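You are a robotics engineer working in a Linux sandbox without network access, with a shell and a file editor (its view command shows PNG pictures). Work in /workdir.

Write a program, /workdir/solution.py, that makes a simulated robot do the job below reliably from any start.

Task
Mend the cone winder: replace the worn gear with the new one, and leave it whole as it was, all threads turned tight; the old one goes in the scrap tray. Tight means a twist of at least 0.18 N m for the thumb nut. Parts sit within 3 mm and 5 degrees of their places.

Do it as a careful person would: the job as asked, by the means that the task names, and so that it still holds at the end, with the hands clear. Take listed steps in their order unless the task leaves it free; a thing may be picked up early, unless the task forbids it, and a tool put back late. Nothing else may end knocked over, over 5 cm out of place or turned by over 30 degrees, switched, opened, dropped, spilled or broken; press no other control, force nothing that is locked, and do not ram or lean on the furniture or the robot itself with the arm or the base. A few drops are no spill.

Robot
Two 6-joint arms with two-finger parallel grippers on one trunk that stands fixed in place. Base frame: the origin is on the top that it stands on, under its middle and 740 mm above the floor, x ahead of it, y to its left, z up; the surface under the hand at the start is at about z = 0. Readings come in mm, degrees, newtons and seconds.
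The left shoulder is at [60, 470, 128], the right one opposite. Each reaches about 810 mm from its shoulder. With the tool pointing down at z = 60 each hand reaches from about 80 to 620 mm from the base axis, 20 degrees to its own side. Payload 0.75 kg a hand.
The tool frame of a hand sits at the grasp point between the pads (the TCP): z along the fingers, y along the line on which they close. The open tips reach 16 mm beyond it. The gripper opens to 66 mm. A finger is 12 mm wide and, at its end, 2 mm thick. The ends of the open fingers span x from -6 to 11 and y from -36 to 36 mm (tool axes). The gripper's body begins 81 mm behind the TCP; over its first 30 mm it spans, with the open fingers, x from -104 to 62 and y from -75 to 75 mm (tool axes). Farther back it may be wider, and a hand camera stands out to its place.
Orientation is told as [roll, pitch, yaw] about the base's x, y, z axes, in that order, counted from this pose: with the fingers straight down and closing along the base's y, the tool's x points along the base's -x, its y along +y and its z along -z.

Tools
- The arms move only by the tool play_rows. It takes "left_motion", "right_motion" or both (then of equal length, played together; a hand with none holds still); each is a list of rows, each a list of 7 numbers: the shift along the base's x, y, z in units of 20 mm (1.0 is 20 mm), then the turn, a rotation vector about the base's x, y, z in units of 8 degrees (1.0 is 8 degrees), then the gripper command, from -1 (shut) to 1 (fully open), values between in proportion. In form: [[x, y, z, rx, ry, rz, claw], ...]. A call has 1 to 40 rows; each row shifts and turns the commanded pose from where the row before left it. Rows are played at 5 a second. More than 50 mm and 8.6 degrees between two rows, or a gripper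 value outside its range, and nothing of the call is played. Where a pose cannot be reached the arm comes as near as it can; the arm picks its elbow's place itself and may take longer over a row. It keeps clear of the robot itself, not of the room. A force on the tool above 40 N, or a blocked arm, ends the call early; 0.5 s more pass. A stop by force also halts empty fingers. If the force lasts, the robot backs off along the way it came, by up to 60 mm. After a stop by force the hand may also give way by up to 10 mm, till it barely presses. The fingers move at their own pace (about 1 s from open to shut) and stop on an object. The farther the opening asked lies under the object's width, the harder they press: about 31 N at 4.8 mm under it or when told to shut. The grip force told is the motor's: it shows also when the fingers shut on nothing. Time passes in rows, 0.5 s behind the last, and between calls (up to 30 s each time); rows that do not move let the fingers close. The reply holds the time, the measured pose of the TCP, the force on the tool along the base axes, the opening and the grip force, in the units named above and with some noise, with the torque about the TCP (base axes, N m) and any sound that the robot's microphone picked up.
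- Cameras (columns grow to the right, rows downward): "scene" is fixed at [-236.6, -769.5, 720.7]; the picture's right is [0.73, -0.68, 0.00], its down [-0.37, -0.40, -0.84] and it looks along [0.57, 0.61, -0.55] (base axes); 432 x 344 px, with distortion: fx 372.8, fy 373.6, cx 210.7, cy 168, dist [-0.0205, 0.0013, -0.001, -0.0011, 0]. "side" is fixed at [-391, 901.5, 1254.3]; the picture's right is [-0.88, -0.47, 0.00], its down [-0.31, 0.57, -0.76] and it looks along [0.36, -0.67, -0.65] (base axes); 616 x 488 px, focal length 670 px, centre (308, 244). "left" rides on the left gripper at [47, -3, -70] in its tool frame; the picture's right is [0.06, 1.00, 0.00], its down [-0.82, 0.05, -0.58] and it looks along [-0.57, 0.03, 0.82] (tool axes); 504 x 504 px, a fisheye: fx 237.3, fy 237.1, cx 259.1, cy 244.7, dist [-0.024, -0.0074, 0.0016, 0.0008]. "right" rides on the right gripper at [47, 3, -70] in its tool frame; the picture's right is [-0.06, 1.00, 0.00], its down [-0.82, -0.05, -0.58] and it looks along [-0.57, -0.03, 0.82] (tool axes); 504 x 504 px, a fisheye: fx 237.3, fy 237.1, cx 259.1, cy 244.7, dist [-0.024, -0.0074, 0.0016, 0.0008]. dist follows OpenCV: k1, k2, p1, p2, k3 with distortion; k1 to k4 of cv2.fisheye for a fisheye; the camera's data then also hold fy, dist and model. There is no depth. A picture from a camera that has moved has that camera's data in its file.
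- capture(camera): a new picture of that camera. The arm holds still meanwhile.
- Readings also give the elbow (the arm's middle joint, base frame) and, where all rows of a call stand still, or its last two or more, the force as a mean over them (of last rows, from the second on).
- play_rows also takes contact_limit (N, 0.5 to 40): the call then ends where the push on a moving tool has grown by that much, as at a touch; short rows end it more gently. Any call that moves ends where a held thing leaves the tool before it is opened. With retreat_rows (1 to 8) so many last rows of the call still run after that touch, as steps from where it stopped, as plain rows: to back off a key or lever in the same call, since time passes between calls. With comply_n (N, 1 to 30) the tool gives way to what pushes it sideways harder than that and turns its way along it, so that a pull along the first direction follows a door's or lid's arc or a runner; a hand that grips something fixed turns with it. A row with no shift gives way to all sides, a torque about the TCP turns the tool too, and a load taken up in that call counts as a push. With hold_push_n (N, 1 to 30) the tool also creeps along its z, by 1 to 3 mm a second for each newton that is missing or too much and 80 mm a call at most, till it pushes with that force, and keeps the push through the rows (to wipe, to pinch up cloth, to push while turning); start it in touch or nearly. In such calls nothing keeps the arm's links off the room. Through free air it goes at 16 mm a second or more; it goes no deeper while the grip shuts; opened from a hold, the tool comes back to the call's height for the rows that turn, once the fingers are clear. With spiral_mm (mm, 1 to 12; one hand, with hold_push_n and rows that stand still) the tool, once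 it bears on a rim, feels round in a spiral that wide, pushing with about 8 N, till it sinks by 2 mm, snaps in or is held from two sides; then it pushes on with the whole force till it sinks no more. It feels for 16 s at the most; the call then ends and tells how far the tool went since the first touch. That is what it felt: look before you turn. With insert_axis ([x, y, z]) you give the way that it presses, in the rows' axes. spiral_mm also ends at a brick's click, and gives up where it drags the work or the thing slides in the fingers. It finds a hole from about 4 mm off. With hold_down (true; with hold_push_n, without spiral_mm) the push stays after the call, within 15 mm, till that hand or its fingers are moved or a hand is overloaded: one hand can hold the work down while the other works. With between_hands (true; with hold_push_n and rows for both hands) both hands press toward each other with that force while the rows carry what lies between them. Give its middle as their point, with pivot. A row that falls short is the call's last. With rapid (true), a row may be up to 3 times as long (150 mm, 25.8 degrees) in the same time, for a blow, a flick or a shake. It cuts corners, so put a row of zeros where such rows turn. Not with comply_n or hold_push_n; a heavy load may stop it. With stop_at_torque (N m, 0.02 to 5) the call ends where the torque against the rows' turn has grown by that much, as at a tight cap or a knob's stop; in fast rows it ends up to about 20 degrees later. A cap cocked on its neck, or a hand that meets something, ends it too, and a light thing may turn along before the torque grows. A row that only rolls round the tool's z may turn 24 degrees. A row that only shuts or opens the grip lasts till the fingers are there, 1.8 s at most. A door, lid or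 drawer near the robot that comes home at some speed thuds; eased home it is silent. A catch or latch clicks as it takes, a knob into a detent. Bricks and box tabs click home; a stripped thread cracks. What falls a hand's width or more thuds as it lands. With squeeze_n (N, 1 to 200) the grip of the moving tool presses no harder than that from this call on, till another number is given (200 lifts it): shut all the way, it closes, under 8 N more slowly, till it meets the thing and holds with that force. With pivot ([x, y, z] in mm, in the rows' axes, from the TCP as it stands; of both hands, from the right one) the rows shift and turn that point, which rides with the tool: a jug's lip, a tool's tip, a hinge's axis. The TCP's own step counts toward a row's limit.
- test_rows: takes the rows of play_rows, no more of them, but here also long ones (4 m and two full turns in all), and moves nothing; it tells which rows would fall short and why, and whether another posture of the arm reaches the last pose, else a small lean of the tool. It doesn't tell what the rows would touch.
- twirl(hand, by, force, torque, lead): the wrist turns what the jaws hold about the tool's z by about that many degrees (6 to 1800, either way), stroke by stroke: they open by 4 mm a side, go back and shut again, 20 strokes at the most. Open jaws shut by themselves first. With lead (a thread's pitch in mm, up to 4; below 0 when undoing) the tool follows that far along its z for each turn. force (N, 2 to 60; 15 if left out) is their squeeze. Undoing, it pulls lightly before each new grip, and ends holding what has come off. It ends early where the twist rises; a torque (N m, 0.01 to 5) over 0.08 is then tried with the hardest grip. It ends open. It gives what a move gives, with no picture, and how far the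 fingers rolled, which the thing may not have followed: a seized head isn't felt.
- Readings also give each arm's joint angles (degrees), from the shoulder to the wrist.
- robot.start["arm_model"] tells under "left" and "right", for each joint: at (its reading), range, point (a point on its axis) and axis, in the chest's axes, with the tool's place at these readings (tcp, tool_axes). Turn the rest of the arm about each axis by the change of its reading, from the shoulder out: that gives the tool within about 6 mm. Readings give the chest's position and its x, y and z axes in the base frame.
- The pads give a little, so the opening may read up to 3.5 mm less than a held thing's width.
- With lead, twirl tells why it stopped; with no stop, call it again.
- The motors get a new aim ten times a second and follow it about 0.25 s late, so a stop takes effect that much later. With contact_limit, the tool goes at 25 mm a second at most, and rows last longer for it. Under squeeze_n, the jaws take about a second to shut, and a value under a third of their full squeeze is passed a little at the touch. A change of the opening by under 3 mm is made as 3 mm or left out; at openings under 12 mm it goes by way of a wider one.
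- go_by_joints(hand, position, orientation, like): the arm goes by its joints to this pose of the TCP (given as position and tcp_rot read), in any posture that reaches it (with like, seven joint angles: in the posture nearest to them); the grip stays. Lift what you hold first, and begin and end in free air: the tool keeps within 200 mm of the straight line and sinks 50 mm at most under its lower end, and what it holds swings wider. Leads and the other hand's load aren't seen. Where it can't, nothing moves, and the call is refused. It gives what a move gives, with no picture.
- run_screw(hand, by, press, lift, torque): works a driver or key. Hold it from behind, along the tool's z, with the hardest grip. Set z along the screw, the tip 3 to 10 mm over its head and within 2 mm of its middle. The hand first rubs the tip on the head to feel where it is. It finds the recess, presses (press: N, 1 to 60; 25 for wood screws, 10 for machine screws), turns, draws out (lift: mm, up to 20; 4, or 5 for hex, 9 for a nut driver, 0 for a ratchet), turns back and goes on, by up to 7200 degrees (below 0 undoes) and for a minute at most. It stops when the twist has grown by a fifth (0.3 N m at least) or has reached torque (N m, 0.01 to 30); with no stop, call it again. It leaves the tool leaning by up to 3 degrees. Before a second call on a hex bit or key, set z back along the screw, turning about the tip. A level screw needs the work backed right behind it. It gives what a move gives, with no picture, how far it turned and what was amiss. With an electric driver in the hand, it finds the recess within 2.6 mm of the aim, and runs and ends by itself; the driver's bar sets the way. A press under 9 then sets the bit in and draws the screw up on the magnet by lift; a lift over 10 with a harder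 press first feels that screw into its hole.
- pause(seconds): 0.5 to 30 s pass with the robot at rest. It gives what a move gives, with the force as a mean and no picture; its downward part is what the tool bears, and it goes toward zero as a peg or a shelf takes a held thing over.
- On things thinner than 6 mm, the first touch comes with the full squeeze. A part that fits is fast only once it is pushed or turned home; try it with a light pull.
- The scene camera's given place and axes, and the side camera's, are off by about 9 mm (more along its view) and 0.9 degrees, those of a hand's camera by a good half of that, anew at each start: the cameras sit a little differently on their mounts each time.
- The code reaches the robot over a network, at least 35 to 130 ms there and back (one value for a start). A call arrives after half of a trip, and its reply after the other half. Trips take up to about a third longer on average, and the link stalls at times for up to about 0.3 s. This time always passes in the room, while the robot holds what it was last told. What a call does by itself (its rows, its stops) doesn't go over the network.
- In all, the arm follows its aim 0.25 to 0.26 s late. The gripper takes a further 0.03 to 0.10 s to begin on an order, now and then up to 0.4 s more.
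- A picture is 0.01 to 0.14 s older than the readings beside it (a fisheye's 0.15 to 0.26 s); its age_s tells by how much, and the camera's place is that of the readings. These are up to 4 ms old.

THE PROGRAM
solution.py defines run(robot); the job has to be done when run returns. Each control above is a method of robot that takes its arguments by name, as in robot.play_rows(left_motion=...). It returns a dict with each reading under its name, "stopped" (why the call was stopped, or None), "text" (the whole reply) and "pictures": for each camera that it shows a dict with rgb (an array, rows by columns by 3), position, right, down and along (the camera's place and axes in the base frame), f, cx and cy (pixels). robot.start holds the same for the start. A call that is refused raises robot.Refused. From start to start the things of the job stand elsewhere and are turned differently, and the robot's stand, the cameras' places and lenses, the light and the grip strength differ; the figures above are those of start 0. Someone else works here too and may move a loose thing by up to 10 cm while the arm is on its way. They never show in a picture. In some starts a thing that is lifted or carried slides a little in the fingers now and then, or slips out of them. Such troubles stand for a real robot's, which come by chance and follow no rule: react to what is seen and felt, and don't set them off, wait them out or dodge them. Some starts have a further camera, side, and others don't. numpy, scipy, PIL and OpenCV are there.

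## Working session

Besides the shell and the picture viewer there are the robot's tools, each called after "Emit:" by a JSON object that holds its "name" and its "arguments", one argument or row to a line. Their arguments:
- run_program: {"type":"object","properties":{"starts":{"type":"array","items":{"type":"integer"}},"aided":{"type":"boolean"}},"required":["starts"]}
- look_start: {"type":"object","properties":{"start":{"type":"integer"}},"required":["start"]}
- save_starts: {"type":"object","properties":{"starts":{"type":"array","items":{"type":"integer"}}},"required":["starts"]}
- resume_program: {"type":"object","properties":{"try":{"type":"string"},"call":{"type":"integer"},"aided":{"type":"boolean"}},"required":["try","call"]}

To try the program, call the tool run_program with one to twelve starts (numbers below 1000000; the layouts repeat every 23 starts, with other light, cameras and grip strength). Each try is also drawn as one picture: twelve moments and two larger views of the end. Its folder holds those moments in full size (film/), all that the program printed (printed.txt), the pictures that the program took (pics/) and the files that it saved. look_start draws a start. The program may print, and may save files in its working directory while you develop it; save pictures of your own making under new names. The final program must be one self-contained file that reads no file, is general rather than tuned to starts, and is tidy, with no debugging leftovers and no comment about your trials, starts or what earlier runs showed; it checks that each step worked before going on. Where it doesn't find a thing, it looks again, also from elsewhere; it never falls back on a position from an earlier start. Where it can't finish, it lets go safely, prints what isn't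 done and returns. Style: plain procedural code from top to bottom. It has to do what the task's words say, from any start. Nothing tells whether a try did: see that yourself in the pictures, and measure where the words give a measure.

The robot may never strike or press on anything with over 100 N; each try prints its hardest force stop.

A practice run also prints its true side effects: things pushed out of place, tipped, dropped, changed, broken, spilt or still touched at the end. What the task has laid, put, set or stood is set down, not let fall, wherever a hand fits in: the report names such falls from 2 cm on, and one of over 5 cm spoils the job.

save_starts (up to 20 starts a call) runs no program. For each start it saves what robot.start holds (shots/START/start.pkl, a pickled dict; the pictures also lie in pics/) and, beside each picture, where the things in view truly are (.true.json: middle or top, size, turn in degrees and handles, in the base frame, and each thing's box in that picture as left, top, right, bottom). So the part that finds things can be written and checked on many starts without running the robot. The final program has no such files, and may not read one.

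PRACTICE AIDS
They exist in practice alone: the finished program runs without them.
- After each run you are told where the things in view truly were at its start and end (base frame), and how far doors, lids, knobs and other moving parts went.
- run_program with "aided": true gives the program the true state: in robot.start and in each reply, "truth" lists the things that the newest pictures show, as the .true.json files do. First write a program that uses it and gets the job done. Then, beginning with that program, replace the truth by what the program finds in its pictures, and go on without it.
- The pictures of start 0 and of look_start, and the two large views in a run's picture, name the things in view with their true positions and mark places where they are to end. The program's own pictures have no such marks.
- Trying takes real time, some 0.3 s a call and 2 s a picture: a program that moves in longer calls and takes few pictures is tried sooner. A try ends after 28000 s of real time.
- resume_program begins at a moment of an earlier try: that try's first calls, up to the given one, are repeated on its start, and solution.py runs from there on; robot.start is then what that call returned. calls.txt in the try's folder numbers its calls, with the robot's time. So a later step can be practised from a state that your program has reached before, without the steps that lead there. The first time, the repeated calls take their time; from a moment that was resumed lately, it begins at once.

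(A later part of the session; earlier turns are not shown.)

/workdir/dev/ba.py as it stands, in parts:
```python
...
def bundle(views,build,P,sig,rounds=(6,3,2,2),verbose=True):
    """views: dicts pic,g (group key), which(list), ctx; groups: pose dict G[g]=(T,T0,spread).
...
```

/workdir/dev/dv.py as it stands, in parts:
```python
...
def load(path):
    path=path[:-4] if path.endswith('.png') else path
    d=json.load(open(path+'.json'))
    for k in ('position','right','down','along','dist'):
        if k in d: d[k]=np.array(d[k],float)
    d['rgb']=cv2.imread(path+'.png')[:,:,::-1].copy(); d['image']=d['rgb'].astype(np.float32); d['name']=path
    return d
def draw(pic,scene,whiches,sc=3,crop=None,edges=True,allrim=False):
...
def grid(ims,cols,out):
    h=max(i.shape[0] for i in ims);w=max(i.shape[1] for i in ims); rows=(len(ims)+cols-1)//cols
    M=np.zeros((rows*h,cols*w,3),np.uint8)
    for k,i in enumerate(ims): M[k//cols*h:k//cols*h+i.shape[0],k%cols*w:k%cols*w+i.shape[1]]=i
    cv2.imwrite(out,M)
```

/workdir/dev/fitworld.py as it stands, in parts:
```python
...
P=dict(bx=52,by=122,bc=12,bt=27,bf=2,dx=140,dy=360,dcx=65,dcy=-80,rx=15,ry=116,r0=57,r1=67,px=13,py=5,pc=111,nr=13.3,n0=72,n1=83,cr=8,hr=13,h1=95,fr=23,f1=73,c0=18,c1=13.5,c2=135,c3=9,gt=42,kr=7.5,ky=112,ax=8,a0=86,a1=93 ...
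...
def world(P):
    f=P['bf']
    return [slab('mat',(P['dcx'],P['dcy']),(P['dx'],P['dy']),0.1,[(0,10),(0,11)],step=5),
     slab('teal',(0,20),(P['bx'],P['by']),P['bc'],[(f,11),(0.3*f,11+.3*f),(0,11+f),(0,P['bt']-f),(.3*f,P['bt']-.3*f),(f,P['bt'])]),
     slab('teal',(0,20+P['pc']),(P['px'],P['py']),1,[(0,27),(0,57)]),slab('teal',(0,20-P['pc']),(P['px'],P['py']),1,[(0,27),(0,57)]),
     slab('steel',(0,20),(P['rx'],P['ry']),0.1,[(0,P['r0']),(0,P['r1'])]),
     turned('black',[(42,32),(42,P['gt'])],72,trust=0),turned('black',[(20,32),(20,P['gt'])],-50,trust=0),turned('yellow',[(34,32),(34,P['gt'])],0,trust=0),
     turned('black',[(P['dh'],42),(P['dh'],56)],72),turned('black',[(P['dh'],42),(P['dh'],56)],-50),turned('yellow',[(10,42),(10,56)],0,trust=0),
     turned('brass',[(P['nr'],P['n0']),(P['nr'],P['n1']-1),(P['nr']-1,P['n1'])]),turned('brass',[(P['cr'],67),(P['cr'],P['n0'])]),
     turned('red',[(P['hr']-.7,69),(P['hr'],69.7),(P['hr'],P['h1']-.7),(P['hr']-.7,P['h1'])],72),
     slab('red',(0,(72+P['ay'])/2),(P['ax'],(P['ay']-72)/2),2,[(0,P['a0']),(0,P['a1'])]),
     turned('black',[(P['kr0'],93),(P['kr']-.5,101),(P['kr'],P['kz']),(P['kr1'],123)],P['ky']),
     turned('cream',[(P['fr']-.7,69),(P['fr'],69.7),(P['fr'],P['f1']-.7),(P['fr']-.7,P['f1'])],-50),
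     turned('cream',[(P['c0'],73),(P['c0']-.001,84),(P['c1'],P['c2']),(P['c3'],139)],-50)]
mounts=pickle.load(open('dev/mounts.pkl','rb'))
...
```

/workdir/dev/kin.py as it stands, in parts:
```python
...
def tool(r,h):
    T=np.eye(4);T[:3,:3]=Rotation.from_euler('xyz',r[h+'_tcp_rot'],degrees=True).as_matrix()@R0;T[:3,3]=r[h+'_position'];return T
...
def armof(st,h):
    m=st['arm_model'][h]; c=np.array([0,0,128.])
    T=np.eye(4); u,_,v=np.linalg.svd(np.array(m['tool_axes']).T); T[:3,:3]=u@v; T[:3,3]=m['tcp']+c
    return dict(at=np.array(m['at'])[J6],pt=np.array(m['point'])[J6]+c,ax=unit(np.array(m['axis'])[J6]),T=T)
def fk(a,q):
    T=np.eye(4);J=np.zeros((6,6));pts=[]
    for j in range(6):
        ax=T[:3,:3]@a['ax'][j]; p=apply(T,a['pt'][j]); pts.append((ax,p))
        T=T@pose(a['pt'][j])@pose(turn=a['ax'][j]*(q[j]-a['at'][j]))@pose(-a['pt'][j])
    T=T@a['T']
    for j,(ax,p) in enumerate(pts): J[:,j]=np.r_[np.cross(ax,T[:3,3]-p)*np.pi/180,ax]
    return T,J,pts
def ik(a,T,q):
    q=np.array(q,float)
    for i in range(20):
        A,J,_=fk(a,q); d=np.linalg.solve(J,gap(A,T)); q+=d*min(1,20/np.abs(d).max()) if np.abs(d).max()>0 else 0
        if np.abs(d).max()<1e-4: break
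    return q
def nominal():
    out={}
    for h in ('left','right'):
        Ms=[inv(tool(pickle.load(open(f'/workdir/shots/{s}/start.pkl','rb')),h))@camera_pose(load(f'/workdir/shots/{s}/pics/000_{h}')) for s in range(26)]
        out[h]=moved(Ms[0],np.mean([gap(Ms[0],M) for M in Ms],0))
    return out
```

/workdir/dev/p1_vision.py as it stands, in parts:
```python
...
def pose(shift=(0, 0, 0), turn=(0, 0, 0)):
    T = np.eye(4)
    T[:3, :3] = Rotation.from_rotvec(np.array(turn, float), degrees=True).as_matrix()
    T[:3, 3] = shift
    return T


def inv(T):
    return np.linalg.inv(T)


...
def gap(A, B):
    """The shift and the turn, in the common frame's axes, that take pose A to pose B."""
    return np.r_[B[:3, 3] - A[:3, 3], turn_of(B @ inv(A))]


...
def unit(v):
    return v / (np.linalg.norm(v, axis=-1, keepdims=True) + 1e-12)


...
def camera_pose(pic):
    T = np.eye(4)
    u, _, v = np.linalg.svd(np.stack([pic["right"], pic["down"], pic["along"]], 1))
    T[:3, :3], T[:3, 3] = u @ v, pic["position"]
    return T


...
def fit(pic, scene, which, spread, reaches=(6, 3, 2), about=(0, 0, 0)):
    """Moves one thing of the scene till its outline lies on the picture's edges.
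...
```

```bash
cd /workdir; python3 - <<'E'
import sys;sys.path.insert(0,'dev')
from kin import *
LOG,st=pickle.load(open(f'runs/005_start0/log.pkl','rb'))
h='right';a=armof(st,h);prev=None
for hh,tag,C,r in LOG:
    if hh!=h : continue
    T=tool(r,h); u=T[:3,3]-a['pt'][0];u[2]=0;u=unit(u);B=np.array([u,np.cross(Z,u),Z])
    g=gap(T,C)
    if prev is not None and tag!='rest': print(tag.ljust(6),(B@gap(prev,C)[:3]).round(1),'err',(B@g[:3]).round(1),(B@g[3:]).round(1),'F',(B@r[h+'_force']).round(1),round(r['clock']-t,2))
    prev=C;t=r['clock']
E
```

```text
tri    [ 0.  0. -0.] err [ 4.  1. -0.] [ 0.1 -0.5  0.1] F [-5.   0.  -1.3] 0.8
tri    [ 0.2  3.  -0.8] err [ 3.4  2.5 -0.4] [ 0.2 -0.1 -0. ] F [-5.6 -0.8 -0.2] 0.9
tri    [ 0.1  3.  -0.8] err [ 3.   2.8 -1.1] [ 0.3  0.1 -0.1] F [-5.6  1.  -0.8] 0.8
tri    [ 0.1  3.  -0.8] err [ 2.7  2.6 -1. ] [ 0.2  0.1 -0. ] F [-6.5 -0.2 -1.1] 0.8
tri    [ 0.2  3.  -0.8] err [ 2.9  1.6 -1.7] [ 0.4  0.3 -0. ] F [-5.2 -0.2 -2.2] 0.9
tri    [ 0.2  3.  -0.8] err [ 3.1  1.7 -0.4] [ 0.4  0.1 -0.1] F [-5.9  0.1 -1.2] 0.8
tri    [ 0.1  3.  -0.8] err [ 2.9  1.8 -0.6] [ 0.6  0.2 -0.1] F [-4.  -0.1 -0.9] 0.8
tri    [ 0.1  3.  -0.8] err [2.6 2.1 0.4] [ 0.5  0.1 -0.3] F [-6.8 -0.1 -0.7] 0.9
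tri    [ 0.1  3.  -0.8] err [3.4 1.2 1.2] [ 0.   0.  -0.2] F [-5.1 -0.7 -1.7] 0.9
tri    [-0.1 -3.   0.8] err [ 2.8 -1.2  2.2] [ 0.  -0.2 -0.2] F [-2.9 -0.4  0. ] 0.8
tri    [-0.2 -3.   0.8] err [ 2.4 -2.1  3.1] [-0.1 -0.4 -0.1] F [ 0.4 -0.5 -0.5] 0.9
tri    [-0.2 -3.   0.8] err [ 1.2 -2.5  5.9] [-0.  -0.4 -0.2] F [3.7 0.4 1.4] 0.8
tri    [-0.2 -3.   0.8] err [ 1.  -1.8  6.8] [-0.2 -0.6 -0.1] F [2.  0.6 0.3] 0.9
tri    [-0.2 -3.   0.8] err [ 0.6 -1.4  8.5] [-0.2 -0.6 -0. ] F [4.7 0.4 1.4] 0.8
tri    [-0.2 -3.   0.8] err [ 0.2 -2.4  9.3] [-0.2 -0.9  0. ] F [ 4.2  0.2 -0.2] 0.8
tri    [-0.2 -3.   0.8] err [ 0.5 -0.8 12.7] [-0.1 -1.   0.2] F [6.1 0.1 0.8] 0.8
tri    [-0.2 -3.   0.8] err [ 0.3 -1.6 13.6] [-0.1 -1.4  0.2] F [6.7 0.1 0.4] 0.9
tri    [-0.2 -3.   0.8] err [ 1.3 -1.9 14.1] [ 0.1 -1.2  0.1] F [ 6.2 -0.1  0.1] 0.8
tri    [-0.2 -3.   0.9] err [ 0.8 -2.4 14.4] [-0.1 -1.4  0.2] F [ 3.9  0.7 -0.6] 0.8
tri    [-0.2 -3.   0.9] err [ 0.9 -2.3 13.9] [-0.1 -1.3 -0.3] F [7.3 0.6 2.1] 0.9
tri    [-0.2 -3.   0.9] err [ 0.8 -1.4 14.2] [-0.3 -1.5 -0.1] F [ 5.9 -0.2  0.1] 0.8
tri    [-0.2 -3.   0.9] err [ 0.4 -0.9 13.5] [-0.1 -1.3 -0.1] F [6.7 0.2 1.7] 0.8
tri    [-0.2 -3.   0.9] err [ 1.1 -1.7 13.9] [-0.3 -1.6 -0. ] F [6.5 0.2 0.9] 0.8
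tri    [-0.2 -3.   0.9] err [ 1.4 -2.  14.7] [-0.4 -1.4  0. ] F [6.1 0.8 0.5] 0.8
tri    [-0.2 -3.   0.9] err [ 0.9 -1.6 14.4] [ 0.1 -1.3 -0. ] F [6.5 0.6 1.4] 0.8
tri    [ 0.2  3.  -0.9] err [ 2.5  1.2 13.5] [ 0.3 -1.4 -0.1] F [ 0.7 -0.8 -2.1] 0.9
tri    [ 0.2  3.  -0.9] err [ 3.1  2.4 12.7] [ 0.6 -1.3 -0.1] F [-0.8 -0.2 -1.6] 0.8
tri    [ 0.2  3.  -0.9] err [ 3.9  2.4 11.4] [ 0.1 -1.3 -0.1] F [-1.9  0.  -1.4] 0.9
tri    [ 0.2  3.  -0.9] err [4.4 2.3 9.9] [ 0.3 -1.1 -0.1] F [-3.4 -0.4 -0.9] 0.9
tri    [ 0.2  3.  -0.9] err [4.8 2.1 8.8] [ 0.4 -0.8 -0.2] F [-3.4 -0.7 -2.2] 0.8
tri    [ 0.2  3.  -0.9] err [4.1 1.8 5.1] [ 0.5 -0.5 -0.2] F [-4.6  0.  -2.3] 0.8
tri    [ 0.2  3.  -0.9] err [3.3 2.2 2.6] [ 0.5  0.  -0.3] F [-5.2 -0.3 -2.3] 0.8
tri    [ 0.2  3.  -0.8] err [3.5 2.7 1. ] [0.5 0.2 0.1] F [-5.9 -0.3 -1.7] 0.9
tri    [ 0.1  3.  -0.8] err [3.7 3.6 0.4] [ 0.3 -0.1  0.1] F [-4.8  0.2 -0.6] 0.8
tri    [ 0.1  3.  -0.8] err [3.8 2.7 0.4] [0.3 0.1 0. ] F [-6.1  0.6 -1.2] 0.8
tri    [ 0.2  3.  -0.8] err [3.9 2.2 0.2] [0.3 0.3 0.1] F [-5.3 -0.2 -1.8] 0.8
tri    [ 0.1  3.  -0.8] err [ 2.8  2.7 -0.8] [0.2 0.2 0.1] F [-4.9 -0.3 -1.5] 0.9
tri    [ 0.1  3.  -0.8] err [ 2.7  2.6 -0.4] [0.4 0.3 0. ] F [-4.5 -0.5 -0.7] 0.8
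tri    [ 0.1  3.  -0.8] err [3.1 2.4 0.4] [ 0.4  0.1 -0.1] F [-5.6  0.4 -1.8] 0.8
tri    [ 0.1  3.  -0.8] err [3.6 2.5 0.7] [ 0.4  0.  -0.2] F [-5.6 -0.8 -0.6] 0.9
tri    [ 0.1  3.  -0.8] err [3.4 2.7 0. ] [ 0.6  0.2 -0.2] F [-5.   0.3 -0.7] 0.8
jump1  [ -0.4 -48.1  13.6] err [-0.7 -2.  12.9] [-0.3 -1.2  0.1] F [ 6.  -0.8  1.1] 1.1
jump1  [  4.7  47.9 -13.6] err [2.5 2.3 0.2] [ 0.5  0.  -0.2] F [-5.4 -0.7 -2.1] 1.1
jump2  [ -0.5 -48.1  13.6] err [-1.  -3.2 13.4] [-0.  -1.2 -0.2] F [ 5.9 -0.5  0.8] 1.2
jump2  [  4.8  47.9 -13.6] err [2.2 1.  0.8] [ 0.4  0.2 -0.2] F [-5.2 -0.3 -0.9] 1.5
jump4  [ -0.5 -48.1  13.6] err [ 0.9 -2.7 13.8] [ 0.1 -1.4  0.1] F [6.3 0.3 0.2] 1.6
jump4  [  4.7  47.9 -13.6] err [3.1 1.9 0.3] [ 0.5  0.5 -0.1] F [-5.7 -0.2 -1. ] 1.6
jump10 [ -0.5 -48.1  13.6] err [ 1.  -2.8 14. ] [ 0.1 -1.4  0.2] F [5.5 0.5 1.3] 2.8
jump10 [  4.6  47.9 -13.6] err [4.2 2.6 0.4] [ 0.6 -0.  -0.2] F [-5.8 -0.3 -1.5] 2.8
       [-137.3 -171.4  114.1] err [-3.2 -3.6  0.7] [-0.4 -0.3 -0.1] F [3.5 0.2 0.2] 3.1
```

```bash
cd /workdir
python3 - <<'E'
import sys;sys.path.insert(0,'dev')
from fitworld import *
from kin import *
N=nominal(); st=pickle.load(open('shots/0/start.pkl','rb'));a=armof(st,'left')
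Pw,G0=pickle.load(open('dev/world.pkl','rb')); P.update(Pw);P['bt']=29
G={};views=[];W=world(P)
for f in sorted(glob.glob('runs/003_start0/pics/*_left.png')):
    p=load(f);Tf=inv(mounts[0,'left']); rd=camera_pose(p)@inv(N['left']);q=ik(a,rd,a['at'])
    tr=fk(a,q+[1.27,1.19,-1.27,-5.17,2.28,-2.03])[0]
    T=inv(tr@mounts[0,'left'])@pose((255,10,0))
    T,n,sh=fit(p,[(W,T),(F,Tf)],0,[10,10,10,2,2,2],(14,10,6,3,2),about=(0,0,60)); print(f,n,sh)
    G[f]=(T,T,[20,20,20,4,4,4]); views.append(dict(pic=p,g=f,Tf=Tf,which=[0],G=G))
for f,T in G0.items():
    if '004' in f:
        G[f]=(T,T,[20,20,20,4,4,4]); views.append(dict(pic=load(f),g=f,Tf=inv(mounts[int(f.split('start')[1][0]),'left' if 'left' in f else 'right']),which=[0],G=G))
cache={}
def build(P,v):
    k=tuple(P.values())
    if k not in cache: cache.clear(); cache[k]=world(P)
    return [(cache[k],v['g'],np.eye(4)),(F,None,v['Tf'])]
bundle(views,build,P,sig,rounds=(4,3,2,2),verbose=False)
pickle.dump((P,{g:G[g][0] for g in G}),open('dev/world.pkl','wb'))
ims=[draw(v['pic'],[(world(P),G[v['g']][0]),(F,v['Tf'])],[0],sc=4,crop=(130,170,370,400),allrim=True) for v in (views[3],views[4])]
grid(ims,2,'v/a.png')
E
```

```text
runs/003_start0/pics/000_left.png 623 0.943939393939394
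runs/003_start0/pics/036_left.png 435 0.8665338645418327
runs/003_start0/pics/038_left.png 266 0.6487804878048781
runs/003_start0/pics/040_left.png 237 0.632
runs/003_start0/pics/043_left.png 295 0.6441048034934498
runs/003_start0/pics/045_left.png 478 0.8819188191881919
runs/003_start0/pics/047_left.png 635 0.9393491124260355
bx=51.17(0.09), by=120.65(0.21), bc=14.55(0.39), bt=31.14(0.42), bf=3.21(0.45), dx=138.96(0.13), dy=359.57(0.60), dcx=64.58(0.14), dcy=-80.39(0.59), rx=14.99(0.04), ry=115.93(0.13), r0=56.71(0.17), px=15.85(0.58), py=4.58(1.69), pc=110.06(1.79), nr=13.52(0.09), n0=72.27(0.40), n1=83.12(0.28), cr=8.58(0.45), hr=12.97(0.06), h1=94.40(0.24), fr=23.18(0.06), f1=72.66(0.40), c0=18.21(0.17), c1=12.65(0.11), c2=134.27(0.35), c3=8.45(0.43), kr=8.45(0.08), ky=110.13(0.19), ax=7.62(0.11), a0=87.07(0.38), a1=92.63(0.42), ay=118.54(0.72), kr0=4.36(0.19), kz=118.65(0.36), kr1=4.62(0.29), dh=10.69(0.66)
```

View /workdir/v/a.png

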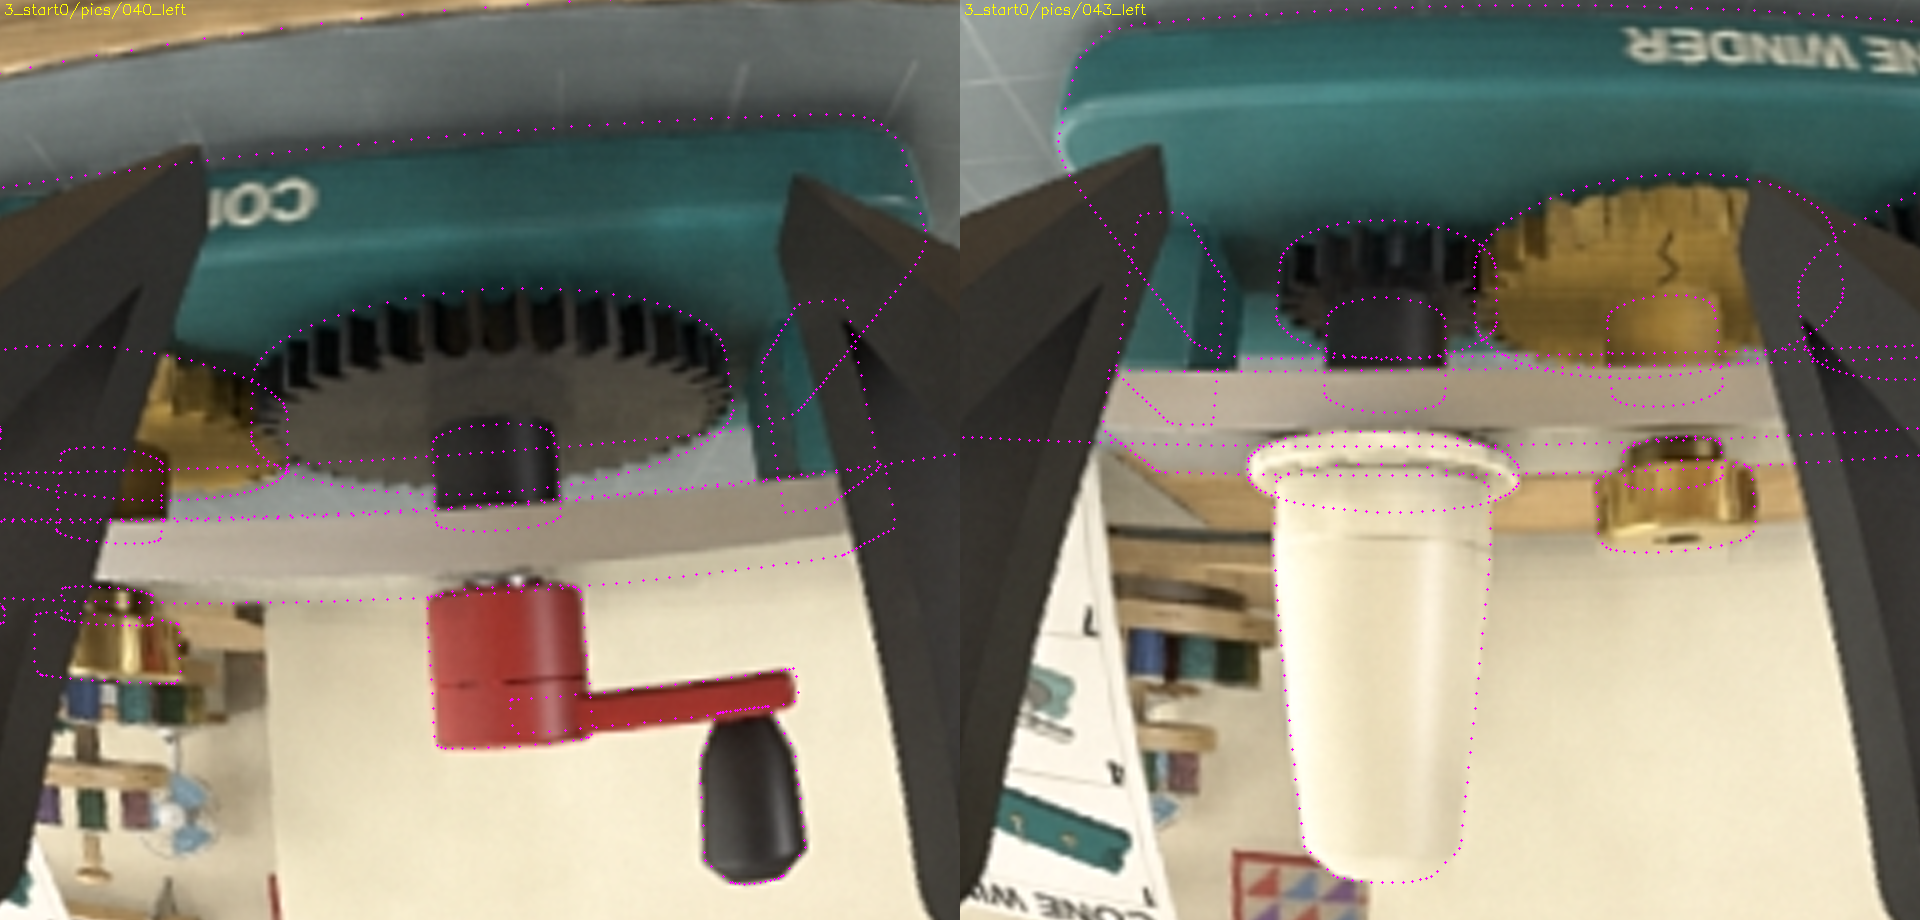

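```bash
cd /workdir; python3 - <<'E'
import re
s=open('dev/fitworld.py').read()
s=s.replace("[(f,11),(0.3*f,11+.3*f),(0,11+f),(0,P['bt']-f),(.3*f,P['bt']-.3*f),(f,P['bt'])]","[(P['i0'],P['z0']),(0.3*P['i0'],P['z0']+.3*P['i0']),(0,P['z0']+P['i0']),(P['tp'],P['bt']-f),(P['tp']+.3*f,P['bt']-.3*f),(P['tp']+f,P['bt'])]")
s=s.replace("[(0,10),(0,11)],step=5","[(0,P['mz']-.3),(0,P['mz'])],step=5")
s=s.replace("dh=10)","dh=10,i0=1.5,z0=13.5,tp=0.1,mz=11)").replace("dh=2)","dh=2,i0=1,z0=2,tp=1,mz=1)")
open('dev/fitworld.py','w').write(s)
E
python3 - <<'E'
import sys;sys.path.insert(0,'dev')
from fitworld import *
Pw,G0=pickle.load(open('dev/world.pkl','rb')); P.update(Pw);P.update(bt=29,py=7,pc=109,px=15,bf=2,bx=52,by=122,gt=41)
G={};views=[]
for f,T in G0.items():
    G[f]=(T,T,[20,20,20,4,4,4]); views.append(dict(pic=load(f),g=f,Tf=inv(mounts[int(f.split('start')[1][0]),'left' if 'left' in f else 'right']),which=[0],G=G))
cache={}
def build(P,v):
    k=tuple(P.values())
    if k not in cache: cache.clear(); cache[k]=world(P)
    return [(cache[k],v['g'],np.eye(4)),(F,None,v['Tf'])]
bundle(views,build,P,sig,rounds=(5,4,3,2,2))
pickle.dump((P,{g:G[g][0] for g in G}),open('dev/world.pkl','wb'))
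ims=[draw(v['pic'],[(world(P),G[v['g']][0]),(F,v['Tf'])],[0],sc=2.4,crop=(50,130,450,330)) for v in (views[1],views[2],views[3],views[4])]
grid(ims,2,'v/a.png')
E
```

```text
reach 5 n 30083 mad 0.229 in1 0.92
reach 4 n 29938 mad 0.224 in1 0.92
reach 3 n 29804 mad 0.218 in1 0.93
reach 2 n 29661 mad 0.211 in1 0.94
reach 2 n 29642 mad 0.209 in1 0.94
bx=51.88(0.10), by=121.49(0.21), bc=15.37(0.38), bt=30.27(0.60), bf=1.68(0.74), dx=138.98(0.19), dy=359.60(0.65), dcx=64.53(0.18), dcy=-80.30(0.59), rx=15.00(0.04), ry=115.95(0.13), r0=56.77(0.18), px=15.87(0.58), py=6.74(0.69), pc=107.92(0.63), nr=13.53(0.09), n0=72.29(0.40), n1=83.10(0.28), cr=8.53(0.44), hr=12.97(0.06), h1=94.42(0.25), fr=23.18(0.06), f1=72.67(0.40), c0=18.22(0.17), c1=12.65(0.11), c2=134.35(0.34), c3=8.37(0.46), kr=8.44(0.08), ky=110.10(0.19), ax=7.61(0.11), a0=87.08(0.38), a1=92.69(0.42), ay=118.59(0.74), kr0=4.31(0.19), kz=118.73(0.36), kr1=4.65(0.29), dh=10.75(0.58), i0=1.57(0.74), z0=14.76(0.51), tp=0.99(0.15), mz=10.90(0.29)
```

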